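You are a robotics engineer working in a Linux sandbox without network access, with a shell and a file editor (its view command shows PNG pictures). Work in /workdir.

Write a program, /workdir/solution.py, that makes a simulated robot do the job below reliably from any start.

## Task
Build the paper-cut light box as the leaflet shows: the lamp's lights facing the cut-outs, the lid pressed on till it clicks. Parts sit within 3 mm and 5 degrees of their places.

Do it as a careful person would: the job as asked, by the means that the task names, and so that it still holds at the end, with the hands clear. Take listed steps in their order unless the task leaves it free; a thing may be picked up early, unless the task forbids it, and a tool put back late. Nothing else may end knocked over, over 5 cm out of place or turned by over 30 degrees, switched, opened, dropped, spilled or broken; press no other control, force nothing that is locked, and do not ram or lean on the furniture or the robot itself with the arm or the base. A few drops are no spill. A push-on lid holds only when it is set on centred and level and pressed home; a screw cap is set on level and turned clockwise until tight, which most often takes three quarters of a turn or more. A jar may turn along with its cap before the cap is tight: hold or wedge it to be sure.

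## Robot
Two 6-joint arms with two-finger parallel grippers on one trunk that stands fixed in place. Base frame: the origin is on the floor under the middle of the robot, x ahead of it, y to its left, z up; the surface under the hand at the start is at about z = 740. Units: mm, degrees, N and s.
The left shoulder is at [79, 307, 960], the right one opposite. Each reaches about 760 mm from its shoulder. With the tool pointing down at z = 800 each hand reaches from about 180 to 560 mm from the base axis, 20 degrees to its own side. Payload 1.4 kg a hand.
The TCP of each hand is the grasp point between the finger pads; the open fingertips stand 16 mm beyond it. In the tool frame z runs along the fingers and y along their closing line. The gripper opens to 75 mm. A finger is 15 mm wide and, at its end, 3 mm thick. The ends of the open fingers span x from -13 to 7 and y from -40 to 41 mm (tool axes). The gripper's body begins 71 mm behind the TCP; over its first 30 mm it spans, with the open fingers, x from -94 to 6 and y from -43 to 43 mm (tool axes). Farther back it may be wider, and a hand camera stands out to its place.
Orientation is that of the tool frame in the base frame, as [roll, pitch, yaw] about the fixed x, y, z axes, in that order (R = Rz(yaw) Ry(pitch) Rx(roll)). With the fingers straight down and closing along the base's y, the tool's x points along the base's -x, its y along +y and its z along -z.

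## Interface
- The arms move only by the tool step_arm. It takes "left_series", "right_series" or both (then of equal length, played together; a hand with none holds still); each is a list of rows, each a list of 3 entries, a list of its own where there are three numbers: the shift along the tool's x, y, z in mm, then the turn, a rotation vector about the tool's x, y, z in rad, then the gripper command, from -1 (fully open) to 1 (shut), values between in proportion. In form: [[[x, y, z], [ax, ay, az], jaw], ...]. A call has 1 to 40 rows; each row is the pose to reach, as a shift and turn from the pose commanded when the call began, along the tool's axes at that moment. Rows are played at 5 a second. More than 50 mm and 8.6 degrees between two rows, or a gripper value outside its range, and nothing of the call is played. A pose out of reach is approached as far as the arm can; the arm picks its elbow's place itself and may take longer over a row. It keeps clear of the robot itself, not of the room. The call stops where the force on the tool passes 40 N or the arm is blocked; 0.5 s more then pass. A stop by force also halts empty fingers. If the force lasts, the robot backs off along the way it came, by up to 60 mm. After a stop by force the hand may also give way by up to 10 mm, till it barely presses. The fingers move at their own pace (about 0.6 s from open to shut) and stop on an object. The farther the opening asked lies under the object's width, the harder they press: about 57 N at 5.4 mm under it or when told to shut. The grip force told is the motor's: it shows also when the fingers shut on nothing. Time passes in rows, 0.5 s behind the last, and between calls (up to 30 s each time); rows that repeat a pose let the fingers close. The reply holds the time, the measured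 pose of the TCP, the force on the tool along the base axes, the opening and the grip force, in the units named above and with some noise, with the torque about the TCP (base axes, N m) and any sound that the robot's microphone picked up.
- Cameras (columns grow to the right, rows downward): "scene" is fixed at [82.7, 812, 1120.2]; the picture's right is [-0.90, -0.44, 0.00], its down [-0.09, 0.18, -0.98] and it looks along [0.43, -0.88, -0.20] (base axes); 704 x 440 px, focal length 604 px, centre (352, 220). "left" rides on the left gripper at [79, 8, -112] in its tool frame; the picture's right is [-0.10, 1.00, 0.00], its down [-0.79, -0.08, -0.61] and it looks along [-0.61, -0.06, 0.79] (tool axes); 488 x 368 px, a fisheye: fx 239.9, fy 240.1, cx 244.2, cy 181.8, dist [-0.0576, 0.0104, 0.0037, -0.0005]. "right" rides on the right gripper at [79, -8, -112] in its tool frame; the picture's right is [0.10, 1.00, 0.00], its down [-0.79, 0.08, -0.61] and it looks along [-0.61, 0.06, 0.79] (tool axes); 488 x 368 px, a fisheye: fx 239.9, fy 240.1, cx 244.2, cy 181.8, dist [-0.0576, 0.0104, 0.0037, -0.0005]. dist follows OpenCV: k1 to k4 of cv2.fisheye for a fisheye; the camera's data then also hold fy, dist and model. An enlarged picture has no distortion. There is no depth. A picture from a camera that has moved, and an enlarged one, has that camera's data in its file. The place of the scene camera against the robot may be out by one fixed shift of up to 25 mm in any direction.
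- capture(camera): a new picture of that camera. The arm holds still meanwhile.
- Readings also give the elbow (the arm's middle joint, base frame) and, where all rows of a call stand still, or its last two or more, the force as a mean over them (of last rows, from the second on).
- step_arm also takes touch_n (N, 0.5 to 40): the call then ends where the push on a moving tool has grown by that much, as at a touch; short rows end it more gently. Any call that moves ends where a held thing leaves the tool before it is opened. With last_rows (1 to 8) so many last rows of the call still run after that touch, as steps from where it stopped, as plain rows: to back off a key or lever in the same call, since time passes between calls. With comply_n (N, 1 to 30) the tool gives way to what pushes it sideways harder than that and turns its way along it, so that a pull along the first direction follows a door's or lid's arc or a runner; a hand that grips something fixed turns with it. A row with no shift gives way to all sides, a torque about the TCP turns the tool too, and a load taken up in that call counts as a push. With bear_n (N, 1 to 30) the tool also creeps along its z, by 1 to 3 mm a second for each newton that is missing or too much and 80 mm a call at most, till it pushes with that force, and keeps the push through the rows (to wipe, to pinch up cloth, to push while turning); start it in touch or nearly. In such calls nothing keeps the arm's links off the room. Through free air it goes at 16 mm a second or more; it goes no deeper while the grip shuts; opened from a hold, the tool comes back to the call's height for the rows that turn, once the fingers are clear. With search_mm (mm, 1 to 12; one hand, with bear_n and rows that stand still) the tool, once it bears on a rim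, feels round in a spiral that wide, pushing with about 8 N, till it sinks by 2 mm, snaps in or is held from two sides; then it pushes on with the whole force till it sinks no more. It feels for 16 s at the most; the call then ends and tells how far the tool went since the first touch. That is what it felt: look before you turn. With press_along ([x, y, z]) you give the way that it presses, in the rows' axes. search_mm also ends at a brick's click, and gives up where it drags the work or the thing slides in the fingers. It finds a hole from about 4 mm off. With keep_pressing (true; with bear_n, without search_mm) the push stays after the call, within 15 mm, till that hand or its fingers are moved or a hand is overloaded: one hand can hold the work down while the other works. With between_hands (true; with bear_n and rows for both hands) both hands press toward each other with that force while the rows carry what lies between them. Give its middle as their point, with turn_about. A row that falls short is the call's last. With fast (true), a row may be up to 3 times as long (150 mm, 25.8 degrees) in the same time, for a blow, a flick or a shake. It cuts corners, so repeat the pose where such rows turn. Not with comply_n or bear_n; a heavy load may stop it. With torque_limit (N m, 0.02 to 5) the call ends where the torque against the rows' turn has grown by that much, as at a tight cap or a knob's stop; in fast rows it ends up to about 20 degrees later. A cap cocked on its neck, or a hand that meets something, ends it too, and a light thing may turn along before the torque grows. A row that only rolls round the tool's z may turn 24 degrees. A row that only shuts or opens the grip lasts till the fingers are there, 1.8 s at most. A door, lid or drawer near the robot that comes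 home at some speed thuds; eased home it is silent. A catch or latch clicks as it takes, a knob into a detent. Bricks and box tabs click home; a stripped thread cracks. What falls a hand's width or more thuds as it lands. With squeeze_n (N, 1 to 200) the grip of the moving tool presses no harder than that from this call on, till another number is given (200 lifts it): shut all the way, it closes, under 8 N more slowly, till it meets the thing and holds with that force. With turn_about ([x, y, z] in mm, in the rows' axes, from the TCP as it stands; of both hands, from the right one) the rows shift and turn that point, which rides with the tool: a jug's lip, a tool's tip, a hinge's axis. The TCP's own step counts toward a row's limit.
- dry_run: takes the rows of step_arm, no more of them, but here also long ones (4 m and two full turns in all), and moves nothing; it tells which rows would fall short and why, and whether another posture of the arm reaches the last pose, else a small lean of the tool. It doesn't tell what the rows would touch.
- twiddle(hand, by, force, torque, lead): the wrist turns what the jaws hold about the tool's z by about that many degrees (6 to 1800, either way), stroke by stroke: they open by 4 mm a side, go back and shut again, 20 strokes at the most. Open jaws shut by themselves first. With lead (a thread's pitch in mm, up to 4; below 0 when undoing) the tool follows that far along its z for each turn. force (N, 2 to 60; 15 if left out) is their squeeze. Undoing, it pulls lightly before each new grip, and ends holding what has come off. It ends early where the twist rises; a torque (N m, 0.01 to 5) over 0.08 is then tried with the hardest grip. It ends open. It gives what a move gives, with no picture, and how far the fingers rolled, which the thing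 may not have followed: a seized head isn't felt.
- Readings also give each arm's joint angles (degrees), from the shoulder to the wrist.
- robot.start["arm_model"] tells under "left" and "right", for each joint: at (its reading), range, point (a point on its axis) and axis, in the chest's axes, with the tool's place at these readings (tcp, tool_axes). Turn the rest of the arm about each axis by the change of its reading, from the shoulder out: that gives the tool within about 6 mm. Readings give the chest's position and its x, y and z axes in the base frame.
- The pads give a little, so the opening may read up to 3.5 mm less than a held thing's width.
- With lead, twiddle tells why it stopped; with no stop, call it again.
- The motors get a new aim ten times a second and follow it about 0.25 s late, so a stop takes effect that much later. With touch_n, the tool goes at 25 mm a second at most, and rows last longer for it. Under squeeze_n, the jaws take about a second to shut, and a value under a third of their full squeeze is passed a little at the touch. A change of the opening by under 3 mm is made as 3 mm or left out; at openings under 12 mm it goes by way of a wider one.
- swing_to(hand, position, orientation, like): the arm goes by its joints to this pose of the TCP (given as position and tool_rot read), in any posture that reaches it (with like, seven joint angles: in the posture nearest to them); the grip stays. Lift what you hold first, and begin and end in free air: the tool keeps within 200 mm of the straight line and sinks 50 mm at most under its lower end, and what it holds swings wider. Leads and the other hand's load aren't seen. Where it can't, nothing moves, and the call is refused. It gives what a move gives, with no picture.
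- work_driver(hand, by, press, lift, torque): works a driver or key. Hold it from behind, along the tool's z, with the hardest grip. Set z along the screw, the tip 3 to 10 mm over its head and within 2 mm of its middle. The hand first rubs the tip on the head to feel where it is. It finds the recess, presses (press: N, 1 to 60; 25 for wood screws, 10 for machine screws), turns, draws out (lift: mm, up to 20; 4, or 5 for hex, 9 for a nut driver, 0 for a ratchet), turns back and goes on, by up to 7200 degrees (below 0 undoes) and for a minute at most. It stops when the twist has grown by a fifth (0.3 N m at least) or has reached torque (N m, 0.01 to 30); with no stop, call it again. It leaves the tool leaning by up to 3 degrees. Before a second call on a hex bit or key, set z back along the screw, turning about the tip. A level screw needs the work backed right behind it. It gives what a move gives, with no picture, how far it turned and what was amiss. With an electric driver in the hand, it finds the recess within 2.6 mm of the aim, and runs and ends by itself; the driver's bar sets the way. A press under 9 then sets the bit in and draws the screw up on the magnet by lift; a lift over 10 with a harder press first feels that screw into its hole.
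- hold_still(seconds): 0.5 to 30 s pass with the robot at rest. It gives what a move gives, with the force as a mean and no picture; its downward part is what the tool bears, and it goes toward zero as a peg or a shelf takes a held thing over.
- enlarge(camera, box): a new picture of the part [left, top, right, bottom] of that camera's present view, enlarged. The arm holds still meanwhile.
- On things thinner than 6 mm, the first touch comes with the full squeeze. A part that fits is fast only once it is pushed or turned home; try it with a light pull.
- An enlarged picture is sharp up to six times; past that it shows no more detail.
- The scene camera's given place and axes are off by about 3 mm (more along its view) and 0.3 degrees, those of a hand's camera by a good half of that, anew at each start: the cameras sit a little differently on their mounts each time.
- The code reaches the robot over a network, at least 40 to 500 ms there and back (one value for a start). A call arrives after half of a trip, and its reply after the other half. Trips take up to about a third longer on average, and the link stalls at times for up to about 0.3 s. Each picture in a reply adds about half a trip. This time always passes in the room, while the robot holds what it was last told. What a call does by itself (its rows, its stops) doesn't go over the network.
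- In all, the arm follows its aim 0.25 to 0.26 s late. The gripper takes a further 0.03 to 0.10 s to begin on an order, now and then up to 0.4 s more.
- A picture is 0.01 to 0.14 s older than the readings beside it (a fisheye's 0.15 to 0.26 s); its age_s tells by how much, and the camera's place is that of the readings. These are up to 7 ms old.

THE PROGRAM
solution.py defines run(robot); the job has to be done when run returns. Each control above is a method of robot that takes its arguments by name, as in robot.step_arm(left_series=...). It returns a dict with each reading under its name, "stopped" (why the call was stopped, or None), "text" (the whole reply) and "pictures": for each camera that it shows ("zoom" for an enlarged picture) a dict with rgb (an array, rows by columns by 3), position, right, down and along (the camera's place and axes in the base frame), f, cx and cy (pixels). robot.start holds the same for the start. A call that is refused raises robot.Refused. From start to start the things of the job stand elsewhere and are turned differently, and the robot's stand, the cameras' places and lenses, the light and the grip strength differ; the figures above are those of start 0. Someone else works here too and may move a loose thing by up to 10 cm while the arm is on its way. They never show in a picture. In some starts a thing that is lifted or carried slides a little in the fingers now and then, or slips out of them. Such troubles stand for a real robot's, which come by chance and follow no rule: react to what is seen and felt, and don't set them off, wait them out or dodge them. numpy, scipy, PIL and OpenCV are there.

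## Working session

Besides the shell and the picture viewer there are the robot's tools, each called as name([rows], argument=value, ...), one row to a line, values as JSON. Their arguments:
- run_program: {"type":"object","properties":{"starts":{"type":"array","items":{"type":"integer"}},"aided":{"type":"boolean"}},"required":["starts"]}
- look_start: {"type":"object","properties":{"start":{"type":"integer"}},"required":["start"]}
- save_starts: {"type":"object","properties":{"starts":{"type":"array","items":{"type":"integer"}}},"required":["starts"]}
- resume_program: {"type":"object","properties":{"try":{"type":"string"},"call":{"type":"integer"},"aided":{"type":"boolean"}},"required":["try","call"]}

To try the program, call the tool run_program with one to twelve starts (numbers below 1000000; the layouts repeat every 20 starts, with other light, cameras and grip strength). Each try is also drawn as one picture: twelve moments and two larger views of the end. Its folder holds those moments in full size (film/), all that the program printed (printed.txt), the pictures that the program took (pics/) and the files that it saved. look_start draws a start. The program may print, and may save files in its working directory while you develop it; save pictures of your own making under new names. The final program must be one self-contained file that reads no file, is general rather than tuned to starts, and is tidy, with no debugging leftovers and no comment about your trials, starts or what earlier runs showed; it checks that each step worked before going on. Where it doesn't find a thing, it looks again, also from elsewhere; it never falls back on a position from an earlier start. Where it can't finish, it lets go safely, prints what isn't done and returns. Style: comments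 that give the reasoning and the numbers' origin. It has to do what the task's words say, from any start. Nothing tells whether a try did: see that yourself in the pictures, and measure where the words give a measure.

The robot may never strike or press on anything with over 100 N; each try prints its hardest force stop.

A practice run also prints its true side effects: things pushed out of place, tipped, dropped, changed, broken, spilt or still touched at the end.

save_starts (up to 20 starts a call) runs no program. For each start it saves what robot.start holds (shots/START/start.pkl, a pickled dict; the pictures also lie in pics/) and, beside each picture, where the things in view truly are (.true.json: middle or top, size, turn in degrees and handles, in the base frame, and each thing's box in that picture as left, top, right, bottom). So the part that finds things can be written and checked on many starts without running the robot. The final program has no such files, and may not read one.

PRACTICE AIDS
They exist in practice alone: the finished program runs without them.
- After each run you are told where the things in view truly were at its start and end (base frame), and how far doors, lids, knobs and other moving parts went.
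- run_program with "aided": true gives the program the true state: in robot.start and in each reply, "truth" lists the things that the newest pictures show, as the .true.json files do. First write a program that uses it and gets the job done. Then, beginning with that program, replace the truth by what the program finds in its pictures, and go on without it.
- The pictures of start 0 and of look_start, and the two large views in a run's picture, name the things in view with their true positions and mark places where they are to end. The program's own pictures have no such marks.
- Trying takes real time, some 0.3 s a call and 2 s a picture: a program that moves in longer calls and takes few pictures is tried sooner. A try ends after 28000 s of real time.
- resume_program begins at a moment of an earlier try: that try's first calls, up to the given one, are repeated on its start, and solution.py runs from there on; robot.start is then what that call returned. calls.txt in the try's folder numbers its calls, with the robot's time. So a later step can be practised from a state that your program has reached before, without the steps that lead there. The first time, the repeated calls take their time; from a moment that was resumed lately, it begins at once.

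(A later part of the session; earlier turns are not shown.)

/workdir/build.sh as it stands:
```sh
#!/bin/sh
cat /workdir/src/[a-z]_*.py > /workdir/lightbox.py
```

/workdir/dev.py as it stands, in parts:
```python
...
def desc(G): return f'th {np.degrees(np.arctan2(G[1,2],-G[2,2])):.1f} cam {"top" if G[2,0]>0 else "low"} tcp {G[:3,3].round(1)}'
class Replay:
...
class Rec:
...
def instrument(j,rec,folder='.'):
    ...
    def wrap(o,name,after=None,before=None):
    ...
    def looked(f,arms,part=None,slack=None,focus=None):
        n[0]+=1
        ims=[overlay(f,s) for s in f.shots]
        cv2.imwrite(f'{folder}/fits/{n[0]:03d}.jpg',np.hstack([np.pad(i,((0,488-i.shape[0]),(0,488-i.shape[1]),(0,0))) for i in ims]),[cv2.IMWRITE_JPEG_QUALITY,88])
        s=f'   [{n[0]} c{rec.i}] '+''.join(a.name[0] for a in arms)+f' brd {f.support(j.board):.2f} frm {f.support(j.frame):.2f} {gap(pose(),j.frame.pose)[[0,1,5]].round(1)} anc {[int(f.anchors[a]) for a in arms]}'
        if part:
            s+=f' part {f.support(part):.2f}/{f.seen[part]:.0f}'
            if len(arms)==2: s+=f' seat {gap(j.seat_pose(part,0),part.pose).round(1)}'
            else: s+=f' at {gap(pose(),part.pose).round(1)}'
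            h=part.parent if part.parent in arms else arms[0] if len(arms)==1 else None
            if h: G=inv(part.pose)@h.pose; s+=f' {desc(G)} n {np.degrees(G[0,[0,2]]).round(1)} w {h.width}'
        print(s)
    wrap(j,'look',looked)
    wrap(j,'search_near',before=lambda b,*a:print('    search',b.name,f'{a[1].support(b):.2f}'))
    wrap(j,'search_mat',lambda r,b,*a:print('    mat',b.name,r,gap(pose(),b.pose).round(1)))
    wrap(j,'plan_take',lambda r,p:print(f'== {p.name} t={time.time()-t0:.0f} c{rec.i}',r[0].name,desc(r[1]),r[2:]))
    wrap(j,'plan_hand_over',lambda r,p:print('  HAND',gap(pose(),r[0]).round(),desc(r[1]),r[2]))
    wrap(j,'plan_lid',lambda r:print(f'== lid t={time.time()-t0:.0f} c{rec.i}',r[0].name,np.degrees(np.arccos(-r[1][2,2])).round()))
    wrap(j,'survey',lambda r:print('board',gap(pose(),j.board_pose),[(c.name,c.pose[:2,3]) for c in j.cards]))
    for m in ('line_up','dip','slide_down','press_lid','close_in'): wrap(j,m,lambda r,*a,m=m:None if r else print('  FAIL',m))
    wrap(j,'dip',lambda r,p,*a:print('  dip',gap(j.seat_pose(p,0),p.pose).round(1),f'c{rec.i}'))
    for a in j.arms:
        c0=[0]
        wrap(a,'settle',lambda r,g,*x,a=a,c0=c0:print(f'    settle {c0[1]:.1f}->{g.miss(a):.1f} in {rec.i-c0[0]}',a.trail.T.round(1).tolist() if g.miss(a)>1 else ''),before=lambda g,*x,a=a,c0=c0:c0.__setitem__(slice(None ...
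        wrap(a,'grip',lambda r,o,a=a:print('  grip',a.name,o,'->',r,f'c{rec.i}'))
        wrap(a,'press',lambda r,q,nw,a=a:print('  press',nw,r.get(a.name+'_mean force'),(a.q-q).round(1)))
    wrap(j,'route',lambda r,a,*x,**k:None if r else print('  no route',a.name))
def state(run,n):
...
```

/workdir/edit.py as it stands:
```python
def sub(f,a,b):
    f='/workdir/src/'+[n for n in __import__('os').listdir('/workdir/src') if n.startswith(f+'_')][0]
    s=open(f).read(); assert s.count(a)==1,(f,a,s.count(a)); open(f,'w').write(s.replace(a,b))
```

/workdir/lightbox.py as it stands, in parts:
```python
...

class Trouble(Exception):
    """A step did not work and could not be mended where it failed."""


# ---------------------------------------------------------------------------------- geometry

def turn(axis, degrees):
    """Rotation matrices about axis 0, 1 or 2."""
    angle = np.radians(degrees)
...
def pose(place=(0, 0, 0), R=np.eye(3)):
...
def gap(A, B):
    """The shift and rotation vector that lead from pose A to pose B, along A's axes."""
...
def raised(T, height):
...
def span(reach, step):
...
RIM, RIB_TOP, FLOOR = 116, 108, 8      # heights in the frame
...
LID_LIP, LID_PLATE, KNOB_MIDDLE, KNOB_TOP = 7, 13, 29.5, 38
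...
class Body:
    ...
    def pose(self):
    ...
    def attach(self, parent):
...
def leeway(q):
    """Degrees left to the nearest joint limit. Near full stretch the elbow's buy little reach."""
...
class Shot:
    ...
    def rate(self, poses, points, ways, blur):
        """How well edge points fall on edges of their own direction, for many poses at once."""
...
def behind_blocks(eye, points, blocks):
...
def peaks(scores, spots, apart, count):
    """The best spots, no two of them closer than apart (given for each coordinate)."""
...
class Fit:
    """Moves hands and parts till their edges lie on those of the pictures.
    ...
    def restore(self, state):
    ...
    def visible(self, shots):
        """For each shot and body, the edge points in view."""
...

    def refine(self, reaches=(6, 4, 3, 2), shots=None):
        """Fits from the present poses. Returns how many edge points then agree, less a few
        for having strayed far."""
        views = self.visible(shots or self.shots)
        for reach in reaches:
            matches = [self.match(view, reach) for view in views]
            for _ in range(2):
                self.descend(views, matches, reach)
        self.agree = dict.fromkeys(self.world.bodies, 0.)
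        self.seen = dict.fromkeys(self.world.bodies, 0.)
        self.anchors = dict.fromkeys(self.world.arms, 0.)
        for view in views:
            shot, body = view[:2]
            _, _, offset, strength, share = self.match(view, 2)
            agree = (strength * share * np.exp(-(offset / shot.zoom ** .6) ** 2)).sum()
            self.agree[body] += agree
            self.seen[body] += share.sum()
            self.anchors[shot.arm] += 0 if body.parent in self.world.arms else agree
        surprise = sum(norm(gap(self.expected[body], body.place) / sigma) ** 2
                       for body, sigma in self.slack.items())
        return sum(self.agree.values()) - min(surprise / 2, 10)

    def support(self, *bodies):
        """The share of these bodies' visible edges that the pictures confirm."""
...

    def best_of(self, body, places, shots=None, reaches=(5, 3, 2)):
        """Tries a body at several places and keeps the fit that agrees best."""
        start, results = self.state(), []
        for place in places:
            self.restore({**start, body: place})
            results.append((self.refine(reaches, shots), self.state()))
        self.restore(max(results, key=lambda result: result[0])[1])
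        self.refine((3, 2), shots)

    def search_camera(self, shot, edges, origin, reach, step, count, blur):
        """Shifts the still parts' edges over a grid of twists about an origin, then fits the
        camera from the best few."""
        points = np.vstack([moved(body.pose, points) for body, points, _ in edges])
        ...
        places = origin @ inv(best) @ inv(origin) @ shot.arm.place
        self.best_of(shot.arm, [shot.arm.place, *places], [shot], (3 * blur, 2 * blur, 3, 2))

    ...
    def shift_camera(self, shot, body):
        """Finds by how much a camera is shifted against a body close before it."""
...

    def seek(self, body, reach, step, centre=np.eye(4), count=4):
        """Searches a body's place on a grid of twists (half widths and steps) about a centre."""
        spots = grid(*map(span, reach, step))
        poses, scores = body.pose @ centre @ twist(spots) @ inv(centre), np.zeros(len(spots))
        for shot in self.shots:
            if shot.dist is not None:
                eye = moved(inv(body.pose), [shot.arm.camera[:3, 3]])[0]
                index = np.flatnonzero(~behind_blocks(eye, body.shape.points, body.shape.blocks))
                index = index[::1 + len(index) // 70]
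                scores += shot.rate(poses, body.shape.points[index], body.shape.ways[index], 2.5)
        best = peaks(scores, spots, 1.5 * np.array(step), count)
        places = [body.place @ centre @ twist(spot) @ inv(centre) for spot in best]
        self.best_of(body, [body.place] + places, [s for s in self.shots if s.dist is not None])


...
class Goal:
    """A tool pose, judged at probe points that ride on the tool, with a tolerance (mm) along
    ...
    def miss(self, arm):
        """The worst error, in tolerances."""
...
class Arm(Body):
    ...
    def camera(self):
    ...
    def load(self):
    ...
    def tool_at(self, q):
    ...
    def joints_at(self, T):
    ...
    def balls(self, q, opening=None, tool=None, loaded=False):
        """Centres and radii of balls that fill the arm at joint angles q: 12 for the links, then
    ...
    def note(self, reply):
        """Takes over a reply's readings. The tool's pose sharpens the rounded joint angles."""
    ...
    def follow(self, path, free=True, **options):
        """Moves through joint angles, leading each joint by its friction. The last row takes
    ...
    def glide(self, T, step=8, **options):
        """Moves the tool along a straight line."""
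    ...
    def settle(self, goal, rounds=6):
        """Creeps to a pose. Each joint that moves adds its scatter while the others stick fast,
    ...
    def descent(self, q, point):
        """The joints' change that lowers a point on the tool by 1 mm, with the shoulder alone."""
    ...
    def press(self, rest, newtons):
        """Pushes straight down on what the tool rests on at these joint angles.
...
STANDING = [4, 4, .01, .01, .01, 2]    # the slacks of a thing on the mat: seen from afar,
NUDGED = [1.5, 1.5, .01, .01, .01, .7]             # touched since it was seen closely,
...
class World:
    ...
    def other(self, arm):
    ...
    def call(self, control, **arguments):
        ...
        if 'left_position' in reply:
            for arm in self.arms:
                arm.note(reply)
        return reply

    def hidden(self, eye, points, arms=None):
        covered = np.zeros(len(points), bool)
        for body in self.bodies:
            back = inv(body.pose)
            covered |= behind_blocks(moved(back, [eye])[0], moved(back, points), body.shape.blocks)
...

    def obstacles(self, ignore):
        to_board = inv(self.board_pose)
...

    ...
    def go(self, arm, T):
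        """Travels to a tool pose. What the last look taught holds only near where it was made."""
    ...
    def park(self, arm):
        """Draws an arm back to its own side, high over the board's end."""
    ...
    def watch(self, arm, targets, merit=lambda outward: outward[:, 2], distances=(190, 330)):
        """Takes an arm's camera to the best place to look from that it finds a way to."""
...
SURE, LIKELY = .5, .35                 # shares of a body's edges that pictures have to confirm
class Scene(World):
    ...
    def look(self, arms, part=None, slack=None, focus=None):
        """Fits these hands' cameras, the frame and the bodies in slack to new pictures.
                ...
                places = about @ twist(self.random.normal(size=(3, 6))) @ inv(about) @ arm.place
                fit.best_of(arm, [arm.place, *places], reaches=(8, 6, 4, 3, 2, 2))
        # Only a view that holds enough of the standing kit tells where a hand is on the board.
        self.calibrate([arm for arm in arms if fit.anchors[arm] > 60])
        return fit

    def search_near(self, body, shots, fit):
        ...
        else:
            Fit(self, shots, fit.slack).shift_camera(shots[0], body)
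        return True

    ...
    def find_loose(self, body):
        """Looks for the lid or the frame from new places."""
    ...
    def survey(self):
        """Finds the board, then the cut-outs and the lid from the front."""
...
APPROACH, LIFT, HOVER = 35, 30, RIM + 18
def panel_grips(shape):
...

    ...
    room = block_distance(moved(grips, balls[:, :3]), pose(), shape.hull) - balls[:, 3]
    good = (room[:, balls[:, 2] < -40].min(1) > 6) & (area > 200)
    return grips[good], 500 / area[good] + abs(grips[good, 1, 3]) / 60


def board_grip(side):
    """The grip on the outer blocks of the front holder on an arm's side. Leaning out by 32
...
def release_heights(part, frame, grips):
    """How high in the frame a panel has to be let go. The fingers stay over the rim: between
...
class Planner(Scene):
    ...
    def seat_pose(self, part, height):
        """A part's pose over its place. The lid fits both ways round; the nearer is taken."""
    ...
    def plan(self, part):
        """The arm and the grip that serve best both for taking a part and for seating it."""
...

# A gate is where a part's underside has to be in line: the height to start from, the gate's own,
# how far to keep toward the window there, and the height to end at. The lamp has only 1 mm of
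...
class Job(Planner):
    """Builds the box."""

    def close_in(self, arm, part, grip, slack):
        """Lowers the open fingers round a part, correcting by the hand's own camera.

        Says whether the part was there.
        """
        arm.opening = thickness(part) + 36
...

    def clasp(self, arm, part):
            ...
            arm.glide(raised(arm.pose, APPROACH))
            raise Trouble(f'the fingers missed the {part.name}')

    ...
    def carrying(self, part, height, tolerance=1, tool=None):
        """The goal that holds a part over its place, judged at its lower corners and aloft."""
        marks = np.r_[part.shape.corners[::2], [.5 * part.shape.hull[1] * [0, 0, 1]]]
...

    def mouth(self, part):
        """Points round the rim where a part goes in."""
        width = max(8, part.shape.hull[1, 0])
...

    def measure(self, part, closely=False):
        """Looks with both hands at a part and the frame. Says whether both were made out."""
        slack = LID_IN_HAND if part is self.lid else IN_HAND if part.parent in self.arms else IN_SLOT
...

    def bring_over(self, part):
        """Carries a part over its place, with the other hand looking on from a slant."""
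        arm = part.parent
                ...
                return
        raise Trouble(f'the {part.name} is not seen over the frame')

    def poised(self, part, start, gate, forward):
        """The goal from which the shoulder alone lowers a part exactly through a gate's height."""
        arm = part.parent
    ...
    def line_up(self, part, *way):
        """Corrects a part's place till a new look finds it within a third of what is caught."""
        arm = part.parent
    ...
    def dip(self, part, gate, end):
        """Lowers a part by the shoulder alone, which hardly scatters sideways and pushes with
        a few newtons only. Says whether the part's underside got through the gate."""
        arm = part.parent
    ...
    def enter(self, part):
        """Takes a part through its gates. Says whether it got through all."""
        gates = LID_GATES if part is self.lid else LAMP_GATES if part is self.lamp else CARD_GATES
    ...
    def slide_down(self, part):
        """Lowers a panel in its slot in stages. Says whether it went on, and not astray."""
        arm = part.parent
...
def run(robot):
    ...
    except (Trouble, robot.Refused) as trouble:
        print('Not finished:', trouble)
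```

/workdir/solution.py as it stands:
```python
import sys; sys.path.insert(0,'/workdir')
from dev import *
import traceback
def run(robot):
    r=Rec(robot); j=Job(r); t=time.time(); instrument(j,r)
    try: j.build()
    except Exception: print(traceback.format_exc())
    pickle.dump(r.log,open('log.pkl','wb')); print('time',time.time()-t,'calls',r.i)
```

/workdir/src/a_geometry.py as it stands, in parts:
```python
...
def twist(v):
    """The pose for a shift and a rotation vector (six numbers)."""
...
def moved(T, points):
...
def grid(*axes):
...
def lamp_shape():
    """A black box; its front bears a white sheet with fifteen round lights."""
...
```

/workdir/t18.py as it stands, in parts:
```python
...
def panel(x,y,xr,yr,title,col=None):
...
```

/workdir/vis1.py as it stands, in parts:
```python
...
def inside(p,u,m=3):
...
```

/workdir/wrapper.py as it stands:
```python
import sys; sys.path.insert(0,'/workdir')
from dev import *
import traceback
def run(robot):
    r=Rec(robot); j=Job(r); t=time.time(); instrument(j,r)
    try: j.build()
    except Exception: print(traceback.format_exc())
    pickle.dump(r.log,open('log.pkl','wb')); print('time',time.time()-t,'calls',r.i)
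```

View /tmp/a.png

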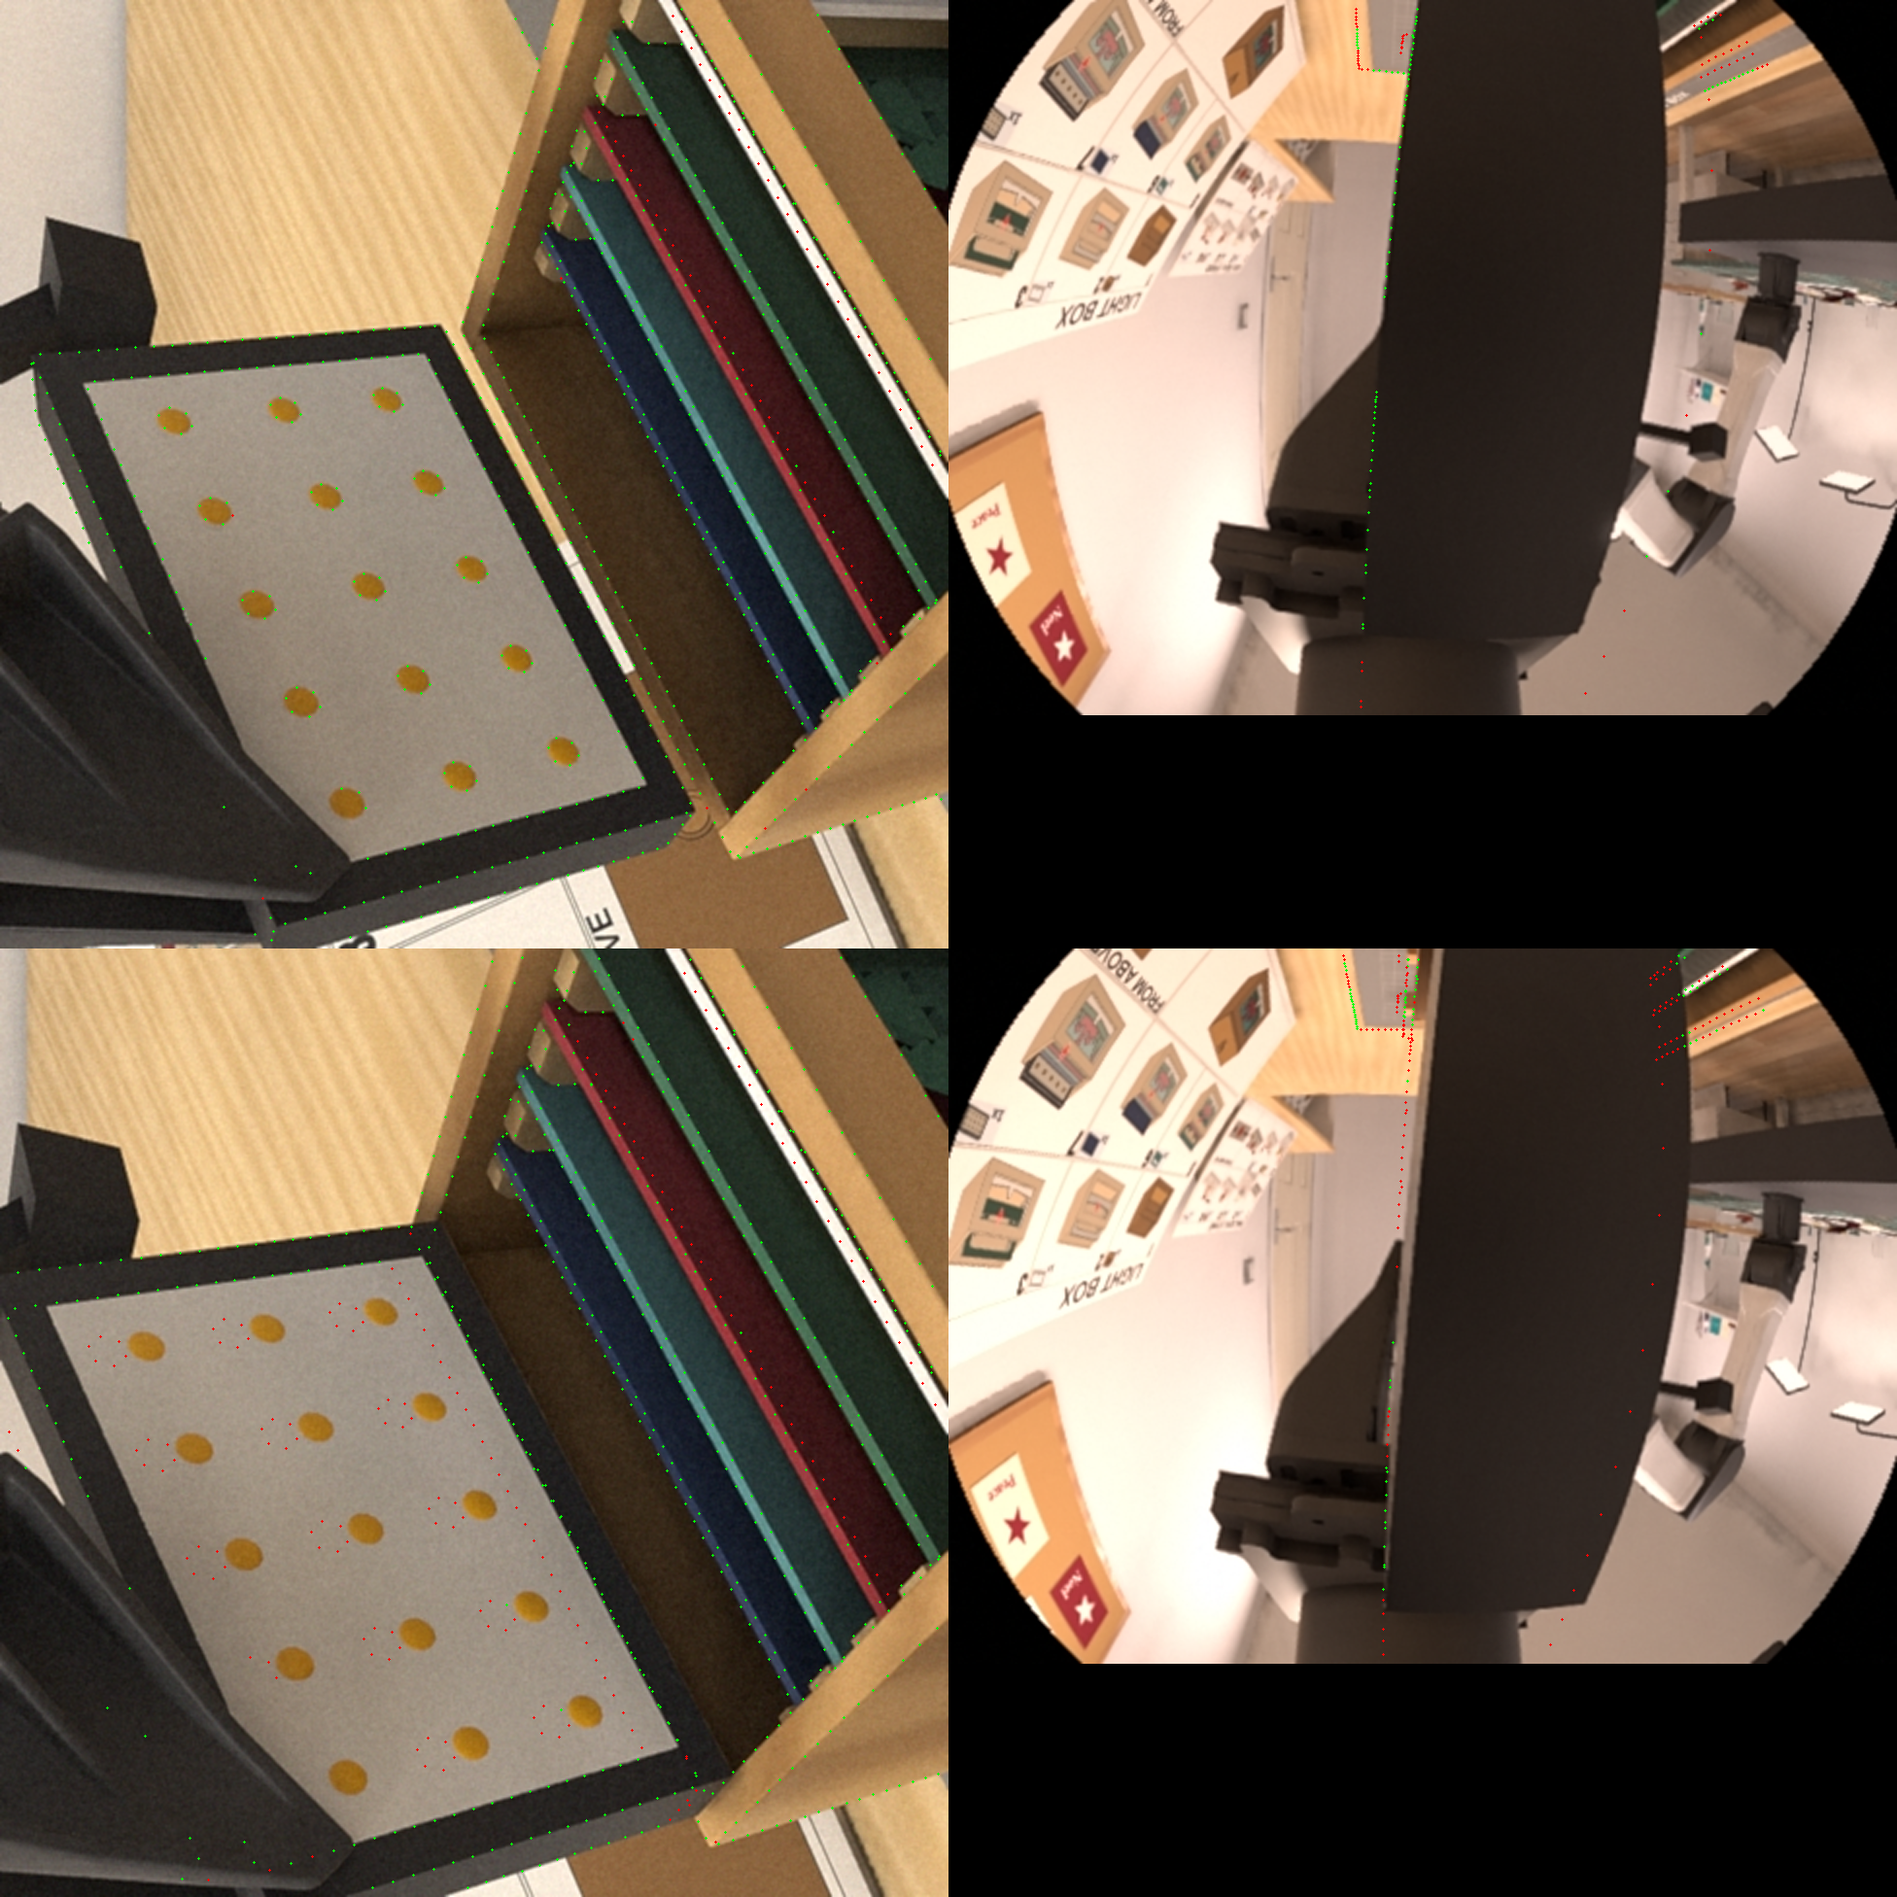

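```bash
cd /workdir; python - <<'E'
from edit import sub
sub('b','''    def seek(self, body, reach, step, centre=np.eye(4), count=4):
        """Searches a body's place on a grid of twists (half widths and steps) about a centre."""
        spots = grid(*map(span, reach, step))
        poses, scores = body.pose @ centre @ twist(spots) @ inv(centre), np.zeros(len(spots))
        for shot in self.shots:
            if shot.dist is not None:
                eye = moved(inv(body.pose), [shot.arm.camera[:3, 3]])[0]
                index = np.flatnonzero(~behind_blocks(eye, body.shape.points, body.shape.blocks))
                index = index[::1 + len(index) // 70]
                scores += shot.rate(poses, body.shape.points[index], body.shape.ways[index], 2.5)
        best = peaks(scores, spots, 1.5 * np.array(step), count)
        places = [body.place @ centre @ twist(spot) @ inv(centre) for spot in best]
        self.best_of(body, [body.place] + places, [s for s in self.shots if s.dist is not None])
''','''    def seek(self, body, reach, step, centre=np.eye(4), shots=None, movers=None):
        """Searches a body's pose on a grid of twists (half widths and steps) about a centre.

        movers are the bodies whose places may be to blame: the body itself, or its hand.
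        """
        spots = grid(*map(span, reach, step))
        poses, scores = body.pose @ centre @ twist(spots) @ inv(centre), np.zeros(len(spots))
        for shot in shots or self.shots:
            eye = moved(inv(body.pose), [shot.arm.camera[:3, 3]])[0]
            index = np.flatnonzero(~behind_blocks(eye, body.shape.points, body.shape.blocks))
            index = index[::1 + len(index) // 100]
            scores += shot.rate(poses, body.shape.points[index], body.shape.ways[index], 2.5)
        best = peaks(scores, spots, 1.5 * np.array(step), 3)
        changes = body.pose @ centre @ twist(best) @ inv(centre) @ inv(body.pose)
        self.best_of([{mover: mover.place @ inv(mover.pose) @ change @ mover.pose}
                      for mover in movers or [body] for change in changes])
''')
sub('b','''    def best_of(self, body, places, shots=None, reaches=(5, 3, 2)):
        """Tries a body at several places and keeps the fit that agrees best."""
        start, results = self.state(), []
        for place in places:
            self.restore({**start, body: place})
            results.append((self.refine(reaches, shots), self.state()))
        self.restore(max(results, key=lambda result: result[0])[1])
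        self.refine((3, 2), shots)
''','''    def best_of(self, guesses, reaches=(5, 3, 2)):
        """Fits from the present places and from some changed ones; keeps what agrees best."""
        start, results = self.state(), []
        for guess in [{}, *guesses]:
            self.restore({**start, **guess})
            results.append((self.refine(reaches), self.state()))
        self.restore(max(results, key=lambda result: result[0])[1])
        self.refine((3, 2))
''')
sub('b','''        self.best_of(shot.arm, [shot.arm.place, *places], [shot], (3 * blur, 2 * blur, 3, 2))''',
'''        self.best_of([{shot.arm: place} for place in places], (3 * blur, 2 * blur, 3, 2))''')
sub('b','''    def refine(self, reaches=(6, 4, 3, 2), shots=None):''','''    def refine(self, reaches=(6, 4, 3, 2)):''')
sub('b','''views = self.visible(shots or self.shots)''','''views = self.visible(self.shots)''')
sub('e','''                fit.best_of(arm, [arm.place, *places], reaches=(8, 6, 4, 3, 2, 2))
''','''                fit.best_of([{arm: place} for place in places], (8, 6, 4, 3, 2, 2))
            if part.parent in arms:
                fit.seek(part, (12, 12, 12, 0, 0, 0), [1.5] * 6, movers=(part, part.parent),
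                         shots=[shot for shot in fit.shots if shot.arm is not part.parent])
''')
sub('e','''Fit(self, shots, fit.slack).shift_camera(shots[0], body)''','''Fit(self, shots[:1], fit.slack).shift_camera(shots[0], body)''')
E
./build.sh; cat > t30.py <<'E'
from dev import *
for run,ns in (('runs/016_start0',(48,49,50,51,52,53,56,60,63,65,69)),('runs/016_start29',(5,6,13,48,50,56,57))):
  for n in ns:
    j,f,part=state(run,n); h=part.parent
    if h not in j.arms or len(f.shots)<4: continue
    if part.name=='lamp': part.shape=lamp_shape()
    def show(t,f):
        G=inv(part.pose)@h.pose
        print(n,t,f'{f.support(part):.2f}/{f.seen[part]:.0f} anc {f.anchors[h]:.0f}',gap(j.seat_pose(part,0),part.pose).round(1),desc(G),np.degrees(G[0,[0,2]]).round(1))
    g=Fit(j,f.shots,f.slack); g.refine((4,3,2,2)); show('old',g); t=time.time()
    g.seek(part, (12, 12, 12, 0, 0, 0), [1.5] * 6, movers=(part, part.parent), shots=[shot for shot in g.shots if shot.arm is not part.parent])
    show(f'{time.time()-t:.1f}',g)
E
python t30.py
```

```text
48 old 0.53/644 anc 53 [  5.9   1.1 132.1   0.7  -1.2  -1.1] th 61.8 cam low tcp [-5.3 49.6 85.9] [ 1.3 -1.5]
48 2.5 0.66/608 anc 38 [ 13.4  -1.7 128.3   0.3  -0.7   0.3] th 63.5 cam low tcp [-5.4 49.3 82.4] [ 1.3 -1.4]
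49 old 0.44/605 anc 70 [ -2.4  -4.8 123.5  -0.2  -1.9   1.5] th 62.5 cam low tcp [-3.4 49.  85.8] [ 0.7 -0.9]
49 2.0 0.60/618 anc 88 [ -2.5   2.  123.4  -0.2  -1.3   1.4] th 62.7 cam low tcp [-3.5 42.5 85.4] [ 0.8 -0.9]
50 old 0.39/580 anc 83 [  0.7   4.  129.8  -0.9  -1.8  -0.2] th 64.0 cam low tcp [-1.6 43.2 77.6] [-1.  -1.2]
50 2.6 0.74/524 anc 25 [  3.9   2.9 118.3   0.4   2.4   0.7] th 62.0 cam low tcp [-6.8 47.8 84.7] [0.3 1.1]
51 old 0.40/585 anc 92 [  3.2   7.3 128.1  -0.9   0.8  -0.2] th 64.9 cam low tcp [-2.3 45.8 75.5] [-0.1 -1.2]
51 1.9 0.69/588 anc 69 [  6.3   1.1 117.   -0.4   2.7   0.3] th 66.6 cam low tcp [-0.1 45.2 76.2] [-1.4 -0.7]
52 old 0.45/582 anc 82 [  0.4   5.4 131.5  -0.6   1.5   1.8] th 65.8 cam low tcp [ 0.1 46.1 73.6] [-0.2  0.3]
52 1.9 0.77/565 anc 66 [  5.8  -2.3 118.5  -0.2   2.4   2.1] th 65.7 cam low tcp [ 0.2 46.1 74. ] [-0.2  0.3]
53 old 0.46/599 anc 108 [  7.3  -2.9 129.8  -0.9   1.8  -0.6] th 67.6 cam low tcp [ 0.3 45.6 77. ] [-0.4  0.2]
53 2.0 0.79/591 anc 46 [ 11.8  -9.7 117.8  -0.2   2.9   0. ] th 67.4 cam low tcp [ 0.3 45.7 78.2] [-0.3  0.3]
56 old 0.44/555 anc 94 [  7.2  -3.2 129.5  -1.3  -1.2   0.2] th 70.2 cam low tcp [-0.  47.  77.2] [-0.2  0.2]
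56 1.9 0.69/604 anc 71 [  8.7  -5.5 120.3  -0.8  -0.4   1. ] th 69.8 cam low tcp [-0.2 48.9 85.9] [0.  0.2]
60 old 0.55/583 anc 66 [ -4.9   0.3 117.3  -0.6   3.1   0.7] th 71.5 cam low tcp [ 0.3 46.  79.4] [-0.8 -0.1]
60 1.8 0.74/623 anc 67 [ -5.3   0.1 109.   -0.7   3.3   0.7] th 71.7 cam low tcp [ 0.2 46.  87.8] [-0.8 -0.1]
63 old 0.40/468 anc 33 [ -6.2   1.6 104.5   0.7   1.    0.7] th 73.6 cam low tcp [ 0.6 46.3 72.9] [-0.7  0.2]
63 1.9 0.59/461 anc 34 [-16.7   2.7  97.6   0.2   0.4   0.2] th 73.7 cam low tcp [ 0.6 46.2 72.2] [-0.7  0.2]
65 old 0.53/575 anc 34 [  1.1   0.9 126.5  -4.5  -8.1   1. ] th 73.0 cam low tcp [ 0.4 46.5 79.7] [-0.4  0.3]
65 1.6 0.73/610 anc 29 [  2.2   0.2 118.6  -4.5  -7.9   0.9] th 73.1 cam low tcp [ 0.6 46.4 87.1] [-0.5  0.3]
69 old 0.75/573 anc 49 [ -4.9  -1.4 133.6   0.6  -1.7   0.3] th 72.4 cam low tcp [-0.1 49.8 88.4] [0.  0.3]
69 1.7 0.75/573 anc 50 [ -4.9  -1.5 133.6   0.6  -1.7   0.3] th 72.4 cam low tcp [-0.1 49.7 88.4] [-0.   0.3]
5 old 0.73/384 anc 425 [ -3.8   1.3 133.4  -1.    0.3   2.6] th 67.6 cam low tcp [-0.8  4.8 97.1] [0.1 0.1]
5 1.8 0.72/384 anc 426 [ -3.8   1.3 133.3  -1.    0.3   2.6] th 67.6 cam low tcp [-0.8  4.8 97.1] [0.1 0.1]
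6 old 0.74/380 anc 422 [  3.3   3.1 119.9   0.8  -2.    0.1] th 67.7 cam low tcp [-0.7  4.6 97. ] [-0.   0.1]
6 1.9 0.74/382 anc 422 [  3.3   3.1 119.9   0.8  -2.    0.1] th 67.7 cam low tcp [-0.7  4.7 97. ] [-0.   0.1]
48 old 0.75/773 anc 274 [ -1.3  -5.  133.8  -1.1   0.6  -1.1] th 68.0 cam low tcp [-0.9 -2.4 94.5] [-0.4 -0.6]
48 1.7 0.75/775 anc 275 [ -1.3  -5.  133.8  -1.1   0.6  -1.1] th 68.0 cam low tcp [-0.9 -2.5 94.5] [-0.4 -0.6]
50 old 0.77/769 anc 334 [ -0.4   0.2 120.    0.1  -0.7   0.2] th 68.0 cam low tcp [-1.1 -2.4 95.2] [-0.3 -0.6]
50 1.8 0.77/768 anc 334 [ -0.4   0.2 120.    0.1  -0.7   0.2] th 68.0 cam low tcp [-1.1 -2.4 95.2] [-0.3 -0.6]
```

```bash
cd /workdir; python - <<'E'
from edit import sub
sub('f','''    good = (room[:, balls[:, 2] < -40].min(1) > 6) & (area > 200)
''','''    # The last ball is the camera, which would see nothing else from right beside the panel.
    good = (room[:, balls[:, 2] < -40].min(1) > 6) & (room[:, -1] > 30) & (area > 200)
''')
sub('a','''class Trouble(Exception):
    """A step did not work and could not be mended where it failed."""
''','''class Trouble(Exception):
    """A step did not work and could not be mended where it failed."""
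''')
sub('d','''            for arm in self.arms:
                arm.note(reply)
        return reply
''','''            for arm in self.arms:
                arm.note(reply)
                part = arm.load
                if part and arm.width < part.shape.thickness / 5:
                    part.attach(None)
                    raise Dropped(f'the {part.name} slipped out of the fingers')
        return reply
''')
sub('a','''

# ---------------------------------------------------------------------------------- geometry
''','''

class Dropped(Trouble):
    """The fingers have lost what they held."""


# ---------------------------------------------------------------------------------- geometry
''')
E
cat > src/g_job.py <<'E'


# ------------------------------------------------------------------------------------ the job

IN_HOLDER = [.3, 1, .1, .1, 1, .2]     # slacks of a panel: it has 0.8 mm of play in its holder,
IN_HAND = [1.5, 4, 4, 3, 1, 1]         # may turn and slide between the pads,
IN_SLOT = [1, 1, 3, 1, .3, .3]         # and is guided in the frame
LID_IN_HAND = [2, 2, 2, 3, 3, 3]

# By the arms' lengths, the back holders can be gripped square only while the board's middle is
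# under 440 mm from the robot. A board farther off is drawn nearer for the work.
FARTHEST, HANDY = 440, 420

# A gate is where a part's underside has to be in line: the height to start from, the gate's own,
# how far to keep toward the window there, and the height to end at. The lamp has only 1 mm of
# play to the back wall, so it passes the rim farther forward and is lined up again inside.
CARD_GATES = [(RIM + 5, RIB_TOP - 3, 0, RIB_TOP - 7)]
LAMP_GATES = [(RIM + 5, RIM, 1.2, RIM - 4.5), (RIM - 4, RIB_TOP - 1, 0, RIB_TOP - 7)]
LID_GATES = [(RIM + 5, RIM - 1, 0, RIM - 4.5)]


class Job(Planner):
    """Builds the box."""

    def close_in(self, arm, part, grip, slack):
        """Lowers the open fingers round a part, correcting by the hand's own camera.

        Says whether the part was there.
        """
        arm.opening = part.shape.thickness + 36
        self.go(arm, part.pose @ raised(grip, APPROACH))
        for height in (15, 0, 0):
            expected = part.pose
            fit = self.look([arm], part, slack)
            if fit.support(part) < LIKELY - .1 or norm(gap(expected, part.pose)[:3]) > 15:
                arm.glide(raised(arm.pose, APPROACH))
                return False
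            tool = part.pose @ raised(grip, height)
            if norm(gap(arm.pose, tool)[:3]) > 8:
                arm.glide(tool)
            # Across the fingers it has to be right, along them less so.
            probes = np.array([[0, 0, 10], [-45, 0, -10], [0, 0, -45]])
            arm.settle(Goal(tool, probes, tool, [2, 1.2, 2]), 3)
        return True

    def clasp(self, arm, part):
        """Shuts the fingers and checks that they stop flat on the part; the pads give a little."""
        thickness = part.shape.thickness
        if not thickness / 5 < arm.grip(0) < 1.15 * thickness:
            self.release(arm, thickness + 36)
            raise Trouble(f'the fingers missed the {part.name}')

    def release(self, arm, opening, height=APPROACH):
        if arm.load:
            arm.load.attach(None)
        arm.grip(opening)
        arm.glide(raised(arm.pose, height), free=False)

    def slide_board(self, place):
        """Slides the board to a distance from the robot, with a hand on each front holder."""
        distance = place - self.board_pose[0, 3]
        for arm in self.arms:
            if not self.close_in(arm, self.board, board_grip(arm.side), {}):
                raise Trouble('the holders are not to be seen')
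            self.clasp(arm, self.board)
        starts = np.array([arm.pose for arm in self.arms])
        # The hands take turns. A step of 15 mm turns the board by less than 2 degrees.
        for done in np.linspace(0, distance, 2 + int(abs(distance) / 15))[1:]:
            for arm, start in zip(self.arms, starts):
                arm.glide(pose([done, 0, 0]) @ start, step=4, free=False)
        before, after = starts[:, :3, 3], np.array([arm.pose[:3, 3] for arm in self.arms])
        left, right = (after - before) * [1, 1, 0]
        yaw = np.degrees((right[0] - left[0]) / norm(before[0] - before[1]))
        self.move_board(pose(before.mean(0) + (left + right) / 2, turn(2, yaw)) @ pose(-before.mean(0)))
        for arm in self.arms:
            self.release(arm, self.board.shape.thickness + 36)
        fit = self.look(self.arms, slack={self.frame: NUDGED})
        if fit.support(self.board) < SURE or abs(place - self.board_pose[0, 3]) > 20:
            raise Trouble('the board did not slide as far as it should')

    def take(self, part):
        """Lifts a panel from its holder, or the lid from the mat."""
        for _ in range(4):
            arm, grip = self.plan(part)
            expected = part.pose
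            if self.close_in(arm, part, grip, {part: STANDING if part is self.lid else IN_HOLDER}):
                break
            if part is self.lid and norm(gap(expected, part.pose)[:3]) < 15:
                self.find_loose(part)
        else:
            raise Trouble(f'the {part.name} is not seen where it stood')
        self.clasp(arm, part)
        self.home = part.pose
        part.attach(arm)
        arm.doubt[1:4, 0, 0] += .1     # its weight adds to the sag
        if part is not self.lid:       # the flat pads bring a panel square between them
            across = part.place[:3, 0]
            R = Rotation.align_vectors([0, np.sign(across[1]), 0], across)[0].as_matrix()
            part.place = pose(R=R) @ part.place
            part.place[1, 3] = 0
        arm.glide(raised(arm.pose, LIFT), step=4, free=False)

    def put_back(self, part):
        """Sets a held part down where it was taken."""
        arm = part.parent
        if part.pose[2, 3] < HOVER - 5 and norm(gap(self.home, part.pose)[:2]) > 20:
            arm.glide(raised(arm.pose, HOVER - part.pose[2, 3]), step=4, free=False)
        self.go(arm, raised(self.home, LIFT) @ inv(part.place))
        for _ in range(2):
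            self.look([arm], part, {part: IN_HAND})
            arm.settle(self.carrying(part, tool=raised(self.home, 23) @ inv(part.place)))
        arm.glide(self.home @ inv(part.place), step=3, free=False)
        self.release(arm, part.shape.thickness + 36)

    def carrying(self, part, height=None, tolerance=1, tool=None):
        """The goal that holds a part over its place, judged at its lower corners and aloft."""
        marks = np.r_[part.shape.corners[::2], [.5 * part.shape.hull[1] * [0, 0, 1]]]
        tool = self.seat_pose(part, height) @ inv(part.place) if tool is None else tool
        return Goal(tool, moved(part.place, marks), self.frame.pose, tolerance)

    def mouth(self, part):
        """Points round the rim where a part goes in."""
        width = max(8, part.shape.hull[1, 0])
        return moved(self.seat_pose(part, RIM), grid((-width, width), span(68, 34), [1]))

    def measure(self, part, closely=False):
        """Looks with both hands at a part and the frame. Says whether both were made out."""
        slack = LID_IN_HAND if part is self.lid else IN_HAND if part.parent in self.arms else IN_SLOT
        focus = np.r_[self.mouth(part), moved(part.pose, .7 * part.shape.corners)]
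        fit = self.look(self.arms, part, {part: slack, self.frame: NUDGED}, focus if closely else None)
        return min(fit.support(part), fit.support(self.frame)) > LIKELY

    def bring_over(self, part):
        """Carries a part over its place, with the other hand looking on from a slant."""
        arm = part.parent
        for _ in range(4):
            if self.carrying(part, HOVER, 8).miss(arm) > 1:
                self.go(arm, self.carrying(part, HOVER).tool)
            targets = np.r_[self.mouth(part), moved(part.pose, part.shape.points[::12]),
                            moved(self.frame.pose, grid((-49, 49), span(78, 39), [RIM + 1]))]
            self.watch(self.other(arm), targets,
                       lambda way: -6 * (abs(way[:, 0]) - .65) ** 2 - 7 * (way[:, 2] - .52) ** 2)
            if self.measure(part, closely=True) and self.carrying(part, HOVER, 25).miss(arm) < 1:
                return
        raise Trouble(f'the {part.name} is not seen over the frame')

    def poised(self, part, start, gate, forward):
        """The goal from which the shoulder alone lowers a part exactly through a gate's height."""
        arm = part.parent
        q = arm.joints_at(pose([-forward, 0, 0]) @ self.carrying(part, gate).tool)
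        tool = arm.tool_at(q - (start - gate) * arm.descent(q, part.place[:3, 3]))
        return self.carrying(part, start, [.8, .6 if part is self.lamp else 1, 2], tool)

    def line_up(self, part, *way):
        """Corrects a part's place till a new look finds it within a third of what is caught."""
        arm = part.parent
        if self.poised(part, *way).miss(arm) > 4:
            arm.glide(self.poised(part, *way).tool, step=4)
        for leniency in (1.2, 1.3, 1.5, 1.7, 1.9, 2.2):
            arm.settle(self.poised(part, *way), 8)
            if self.poised(part, *way).miss(arm) > 5:  # it must be resting on something
                return False
            if self.measure(part, closely=True) and self.poised(part, *way).miss(arm) < leniency:
                return True
        return False

    def dip(self, part, gate, end):
        """Lowers a part by the shoulder alone, which hardly scatters sideways and pushes with
        a few newtons only. Says whether the part's underside got through the gate."""
        arm = part.parent
        for extra in (0, 0, 2, 4):     # the slots' chamfers need a little push
            above = part.pose[2, 3] - end
            if above > 1.2 + extra / 3:
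                step = (above + extra) * arm.descent(arm.q, part.place[:3, 3])
                arm.follow(arm.q + np.outer([.25, .5, .75, 1], step), free=False)
        return moved(part.pose, part.shape.corners[::2])[:, 2].max() < max(gate, end + 3)

    def enter(self, part):
        """Takes a part through its gates. Says whether it got through all."""
        gates = LID_GATES if part is self.lid else LAMP_GATES if part is self.lamp else CARD_GATES
        return all(self.line_up(part, start, gate, forward) and self.dip(part, gate, end)
                   for start, gate, forward, end in gates)

    def slide_down(self, part):
        """Lowers a panel in its slot in stages. Says whether it went on, and not astray."""
        arm = part.parent
        release = release_heights(part, self.frame, inv(part.place)[None])[0]
        for height in sorted({max(75, release), release}, reverse=True):
            arm.glide(self.carrying(part, height).tool, step=4, free=False)
            if not self.measure(part) or self.carrying(part, height, [5, 6, 8]).miss(arm) > 1:
                return False
        return True

    def press_lid(self, lid):
        """Presses the lid, whose lip is in the rim, ever harder. Says whether it clicked."""
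        arm = lid.parent
        self.measure(lid)
        if self.carrying(lid, RIM - 4, [3, 3, 3]).miss(arm) > 1:
            return False
        rest, heard = arm.q, ''
        for newtons in range(3, 34, 3):                # push fits take 6 to 30 N
            reply = arm.press(rest, newtons)
            heard += reply['text']
            if 'snap' in heard or reply['stopped']:
                break
        return 'snap' in heard + arm.press(arm.q, 0)['text']

    def is_home(self, part):
        """Looks whether a part sits within 3 mm and 5 degrees of its place in the frame."""
        height = RIM - LID_LIP if part is self.lid else FLOOR
        if not self.measure(part, closely=True):
            return False
        error = gap(self.seat_pose(part, height), part.pose)
        return norm(error[:3]) < 3 and norm(error[3:]) < 5

    def fit(self, part):
        """Takes a part, brings it into the frame and lets go of it there."""
        if part.parent is None:
            self.take(part)
        arm, finish = part.parent, self.press_lid if part is self.lid else self.slide_down
        for _ in range(6):
            self.bring_over(part)
            if self.enter(part) and finish(part):
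                break
            arm.glide(raised(arm.pose, HOVER - part.pose[2, 3]), step=4, free=False)
        else:
            raise Trouble(f'the {part.name} does not go into its place')
        part.attach(self.frame)
        if part is self.lid:
            self.release(arm, part.shape.thickness + 30)
        else:
            self.release(arm, part.shape.thickness + 13, 25)
            part.place = inv(self.frame.pose) @ self.seat_pose(part, FLOOR)
        if not self.is_home(part):
            print('NOT HOME', part.name)

    def build(self):
        self.survey()
        place = self.board_pose[0, 3]
        if place > FARTHEST:
            self.slide_board(HANDY)
        for part in [*self.cards, self.lamp, self.lid]:
            self.fit(part)
        if place > FARTHEST:
            self.slide_board(place - 5)                # the leaflet stands right behind it
        for arm in self.arms:
            self.park(arm)


def run(robot):
    try:
        Job(robot).build()
    except (Trouble, robot.Refused) as trouble:
        print('Not finished:', trouble)
E
python - <<'E'
from edit import sub
sub('d','''    def obstacles(self, ignore):''','''    def move_board(self, shift):
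        """Notes that the board, with all that stands on it, has moved by this much."""
        self.board_pose = self.board_pose @ shift
        for arm in self.arms:
            arm.stations = [(q, inv(shift) @ seen) for q, seen in arm.stations]
            arm.place = inv(shift) @ arm.place

    def obstacles(self, ignore):''')
s=open('/workdir/dev.py').read()
a=s.index("    wrap(j,'plan_take'"); b=s.index("    wrap(j,'survey'")
s=s[:a]+"""    wrap(j,'plan',lambda r,p:print(f'== {p.name} t={time.time()-t0:.0f} c{rec.i}',r[0].name,desc(r[1])))
    wrap(j,'slide_board',lambda r,p:print('board',gap(pose(),j.board_pose)),before=lambda p:print(f'== slide to {p:.0f} c{rec.i}'))
    wrap(j,'move_board',lambda r,s:print('  board moved',gap(pose(),s)))
"""+s[b:]
s=s.replace("if part:\n            s+=","if part and part is not j.board:\n            s+=")
open('/workdir/dev.py','w').write(s)
E
./build.sh; python -m pyflakes lightbox.py 2>/dev/null; cat > t8.py <<'E'
from dev import *
for b in ((420,-75),(420,125),(320,-25),(420,25)):
    j=Job(Replay('runs/008_start0/log.pkl')); j.bodies=[j.board,j.frame,j.lamp,*j.cards,j.lid]; j.lid.place=pose([-80,0,0])
    j.board_pose=pose([*b,748]); t=time.time(); print(b)
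    for p in j.cards+[j.lamp,j.lid]:
        arm,G=j.plan(p)
        print('  ',arm.name,desc(G),leeway(arm.joints_at(p.pose@G)).round(),arm.joints_at(j.seat_pose(p,HOVER)@G).round(),release_heights(p,j.frame,G[None])[0].round()-8)
        p.place=j.seat_pose(p,FLOOR); p.attach(j.frame)
    print(time.time()-t)
E
python t8.py; cp wrapper.py solution.py
```

```text
(420, -75)
   right th 40.0 cam top tcp [ -0.  -20.3 103.3] 22.0 [  9.  25.  88.  59.  51. 102.] 24.0
   left th -68.0 cam low tcp [ -0.  -15.2  97. ] 18.0 [ 32.  34.  82.  11.  38. -31.] 26.0
   right th 40.0 cam top tcp [ -0.  -20.3 103.3] 30.0 [  9.  31.  79.  62.  51. 102.] 24.0
   left th -68.0 cam low tcp [-0.   4.8 97. ] 20.0 [ 29.  37.  76.  17.  36. -34.] 26.0
   left th -68.0 cam low tcp [-0.   4.8 97. ] 20.0 [ 28.  40.  71.  20.  35. -35.] 26.0
   right th 28.0 cam top tcp [ 0.  12.5 98.1] 16.0 [ 15.  46.  50.  77.  63. 107.] 30.0
   right th -6.5 cam top tcp [ 1.1 -0.9 35.8] 28.0 [  36.   43.   62.   73.  100. -104.] 70.0
5.1652233600616455
(420, 125)
   right th 68.0 cam low tcp [ 0.  -4.8 97. ] 22.0 [ 36.  35.  81.   8.  42. -27.] 26.0
   left th -36.0 cam top tcp [ -0.   -0.6 103.9] 28.0 [ 6. 28. 82. 66. 54. 97.] 24.0
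   right th 68.0 cam low tcp [ 0.  -4.8 97. ] 17.0 [ 34.  40.  73.  13.  40. -29.] 26.0
   left th -24.0 cam top tcp [ -0.  -43.5 100.6] 18.0 [ 15.  37.  63.  74.  67. 106.] 28.0
   left th -36.0 cam top tcp [ -0.  -10.6 103.9] 23.0 [ 7. 38. 66. 71. 54. 98.] 24.0
   right th 72.0 cam low tcp [ 0.   4.8 93.9] 17.0 [ 32.  50.  59.  12.  36. -26.] 30.0
   left th 3.8 cam top tcp [ 1.3  1.5 35.7] 28.0 [  30.   40.   66.   73.   95. -100.] 70.0
4.2038257122039795
(320, -25)
   right th 36.0 cam low tcp [ 0.   0.6 98.9] 25.0 [ 37.  12.  94.  51.  62. -47.] 28.0
   right th 52.0 cam low tcp [ 0.  -2.6 95.9] 35.0 [ 29.   8. 106.  34.  47. -47.] 30.0
   left th -52.0 cam low tcp [-0.   2.6 95.9] 33.0 [ 35.  15.  98.  31.  50. -41.] 30.0
   left th -60.0 cam low tcp [-0.   3.9 94. ] 20.0 [ 32.  15. 104.  19.  42. -39.] 30.0
   left th -60.0 cam low tcp [-0.  -6.1 94. ] 21.0 [ 32.  18.  99.  20.  43. -39.] 30.0
   right th 48.0 cam low tcp [ 0.  -1.9 94.7] 18.0 [ 27.  20.  88.  45.  48. -53.] 32.0
   right th 4.9 cam low tcp [-0.5 -3.  35.3] 31.0 [ 43.  39.  66.  71.  87. -37.] 70.0
3.791818857192993
(420, 25)
   right th 60.0 cam low tcp [ 0.  -3.9 94. ] 20.0 [ 27.  27.  86.  28.  40. -44.] 30.0
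   right th 56.0 cam low tcp [ 0.  -3.3 94.9] 27.0 [ 28.  31.  77.  37.  43. -47.] 30.0
   right th 60.0 cam low tcp [ 0.  -3.9 94. ] 17.0 [ 26.  32.  77.  33.  39. -46.] 30.0
   left th -52.0 cam low tcp [ -0.  -27.4  95.9] 23.0 [ 25.  38.  64.  50.  44. -53.] 30.0
   left th -52.0 cam low tcp [-0.  -7.4 95.9] 16.0 [ 22.  40.  60.  55.  43. -56.] 30.0
   right th 68.0 cam low tcp [ 0.  15.2 95. ] 20.0 [ 24.  41.  69.  25.  32. -40.] 28.0
   left th -3.6 cam low tcp [-4.3  0.8 34.3] 32.0 [34. 46. 55. 61. 98. 23.] 70.0
3.5753173828125
```

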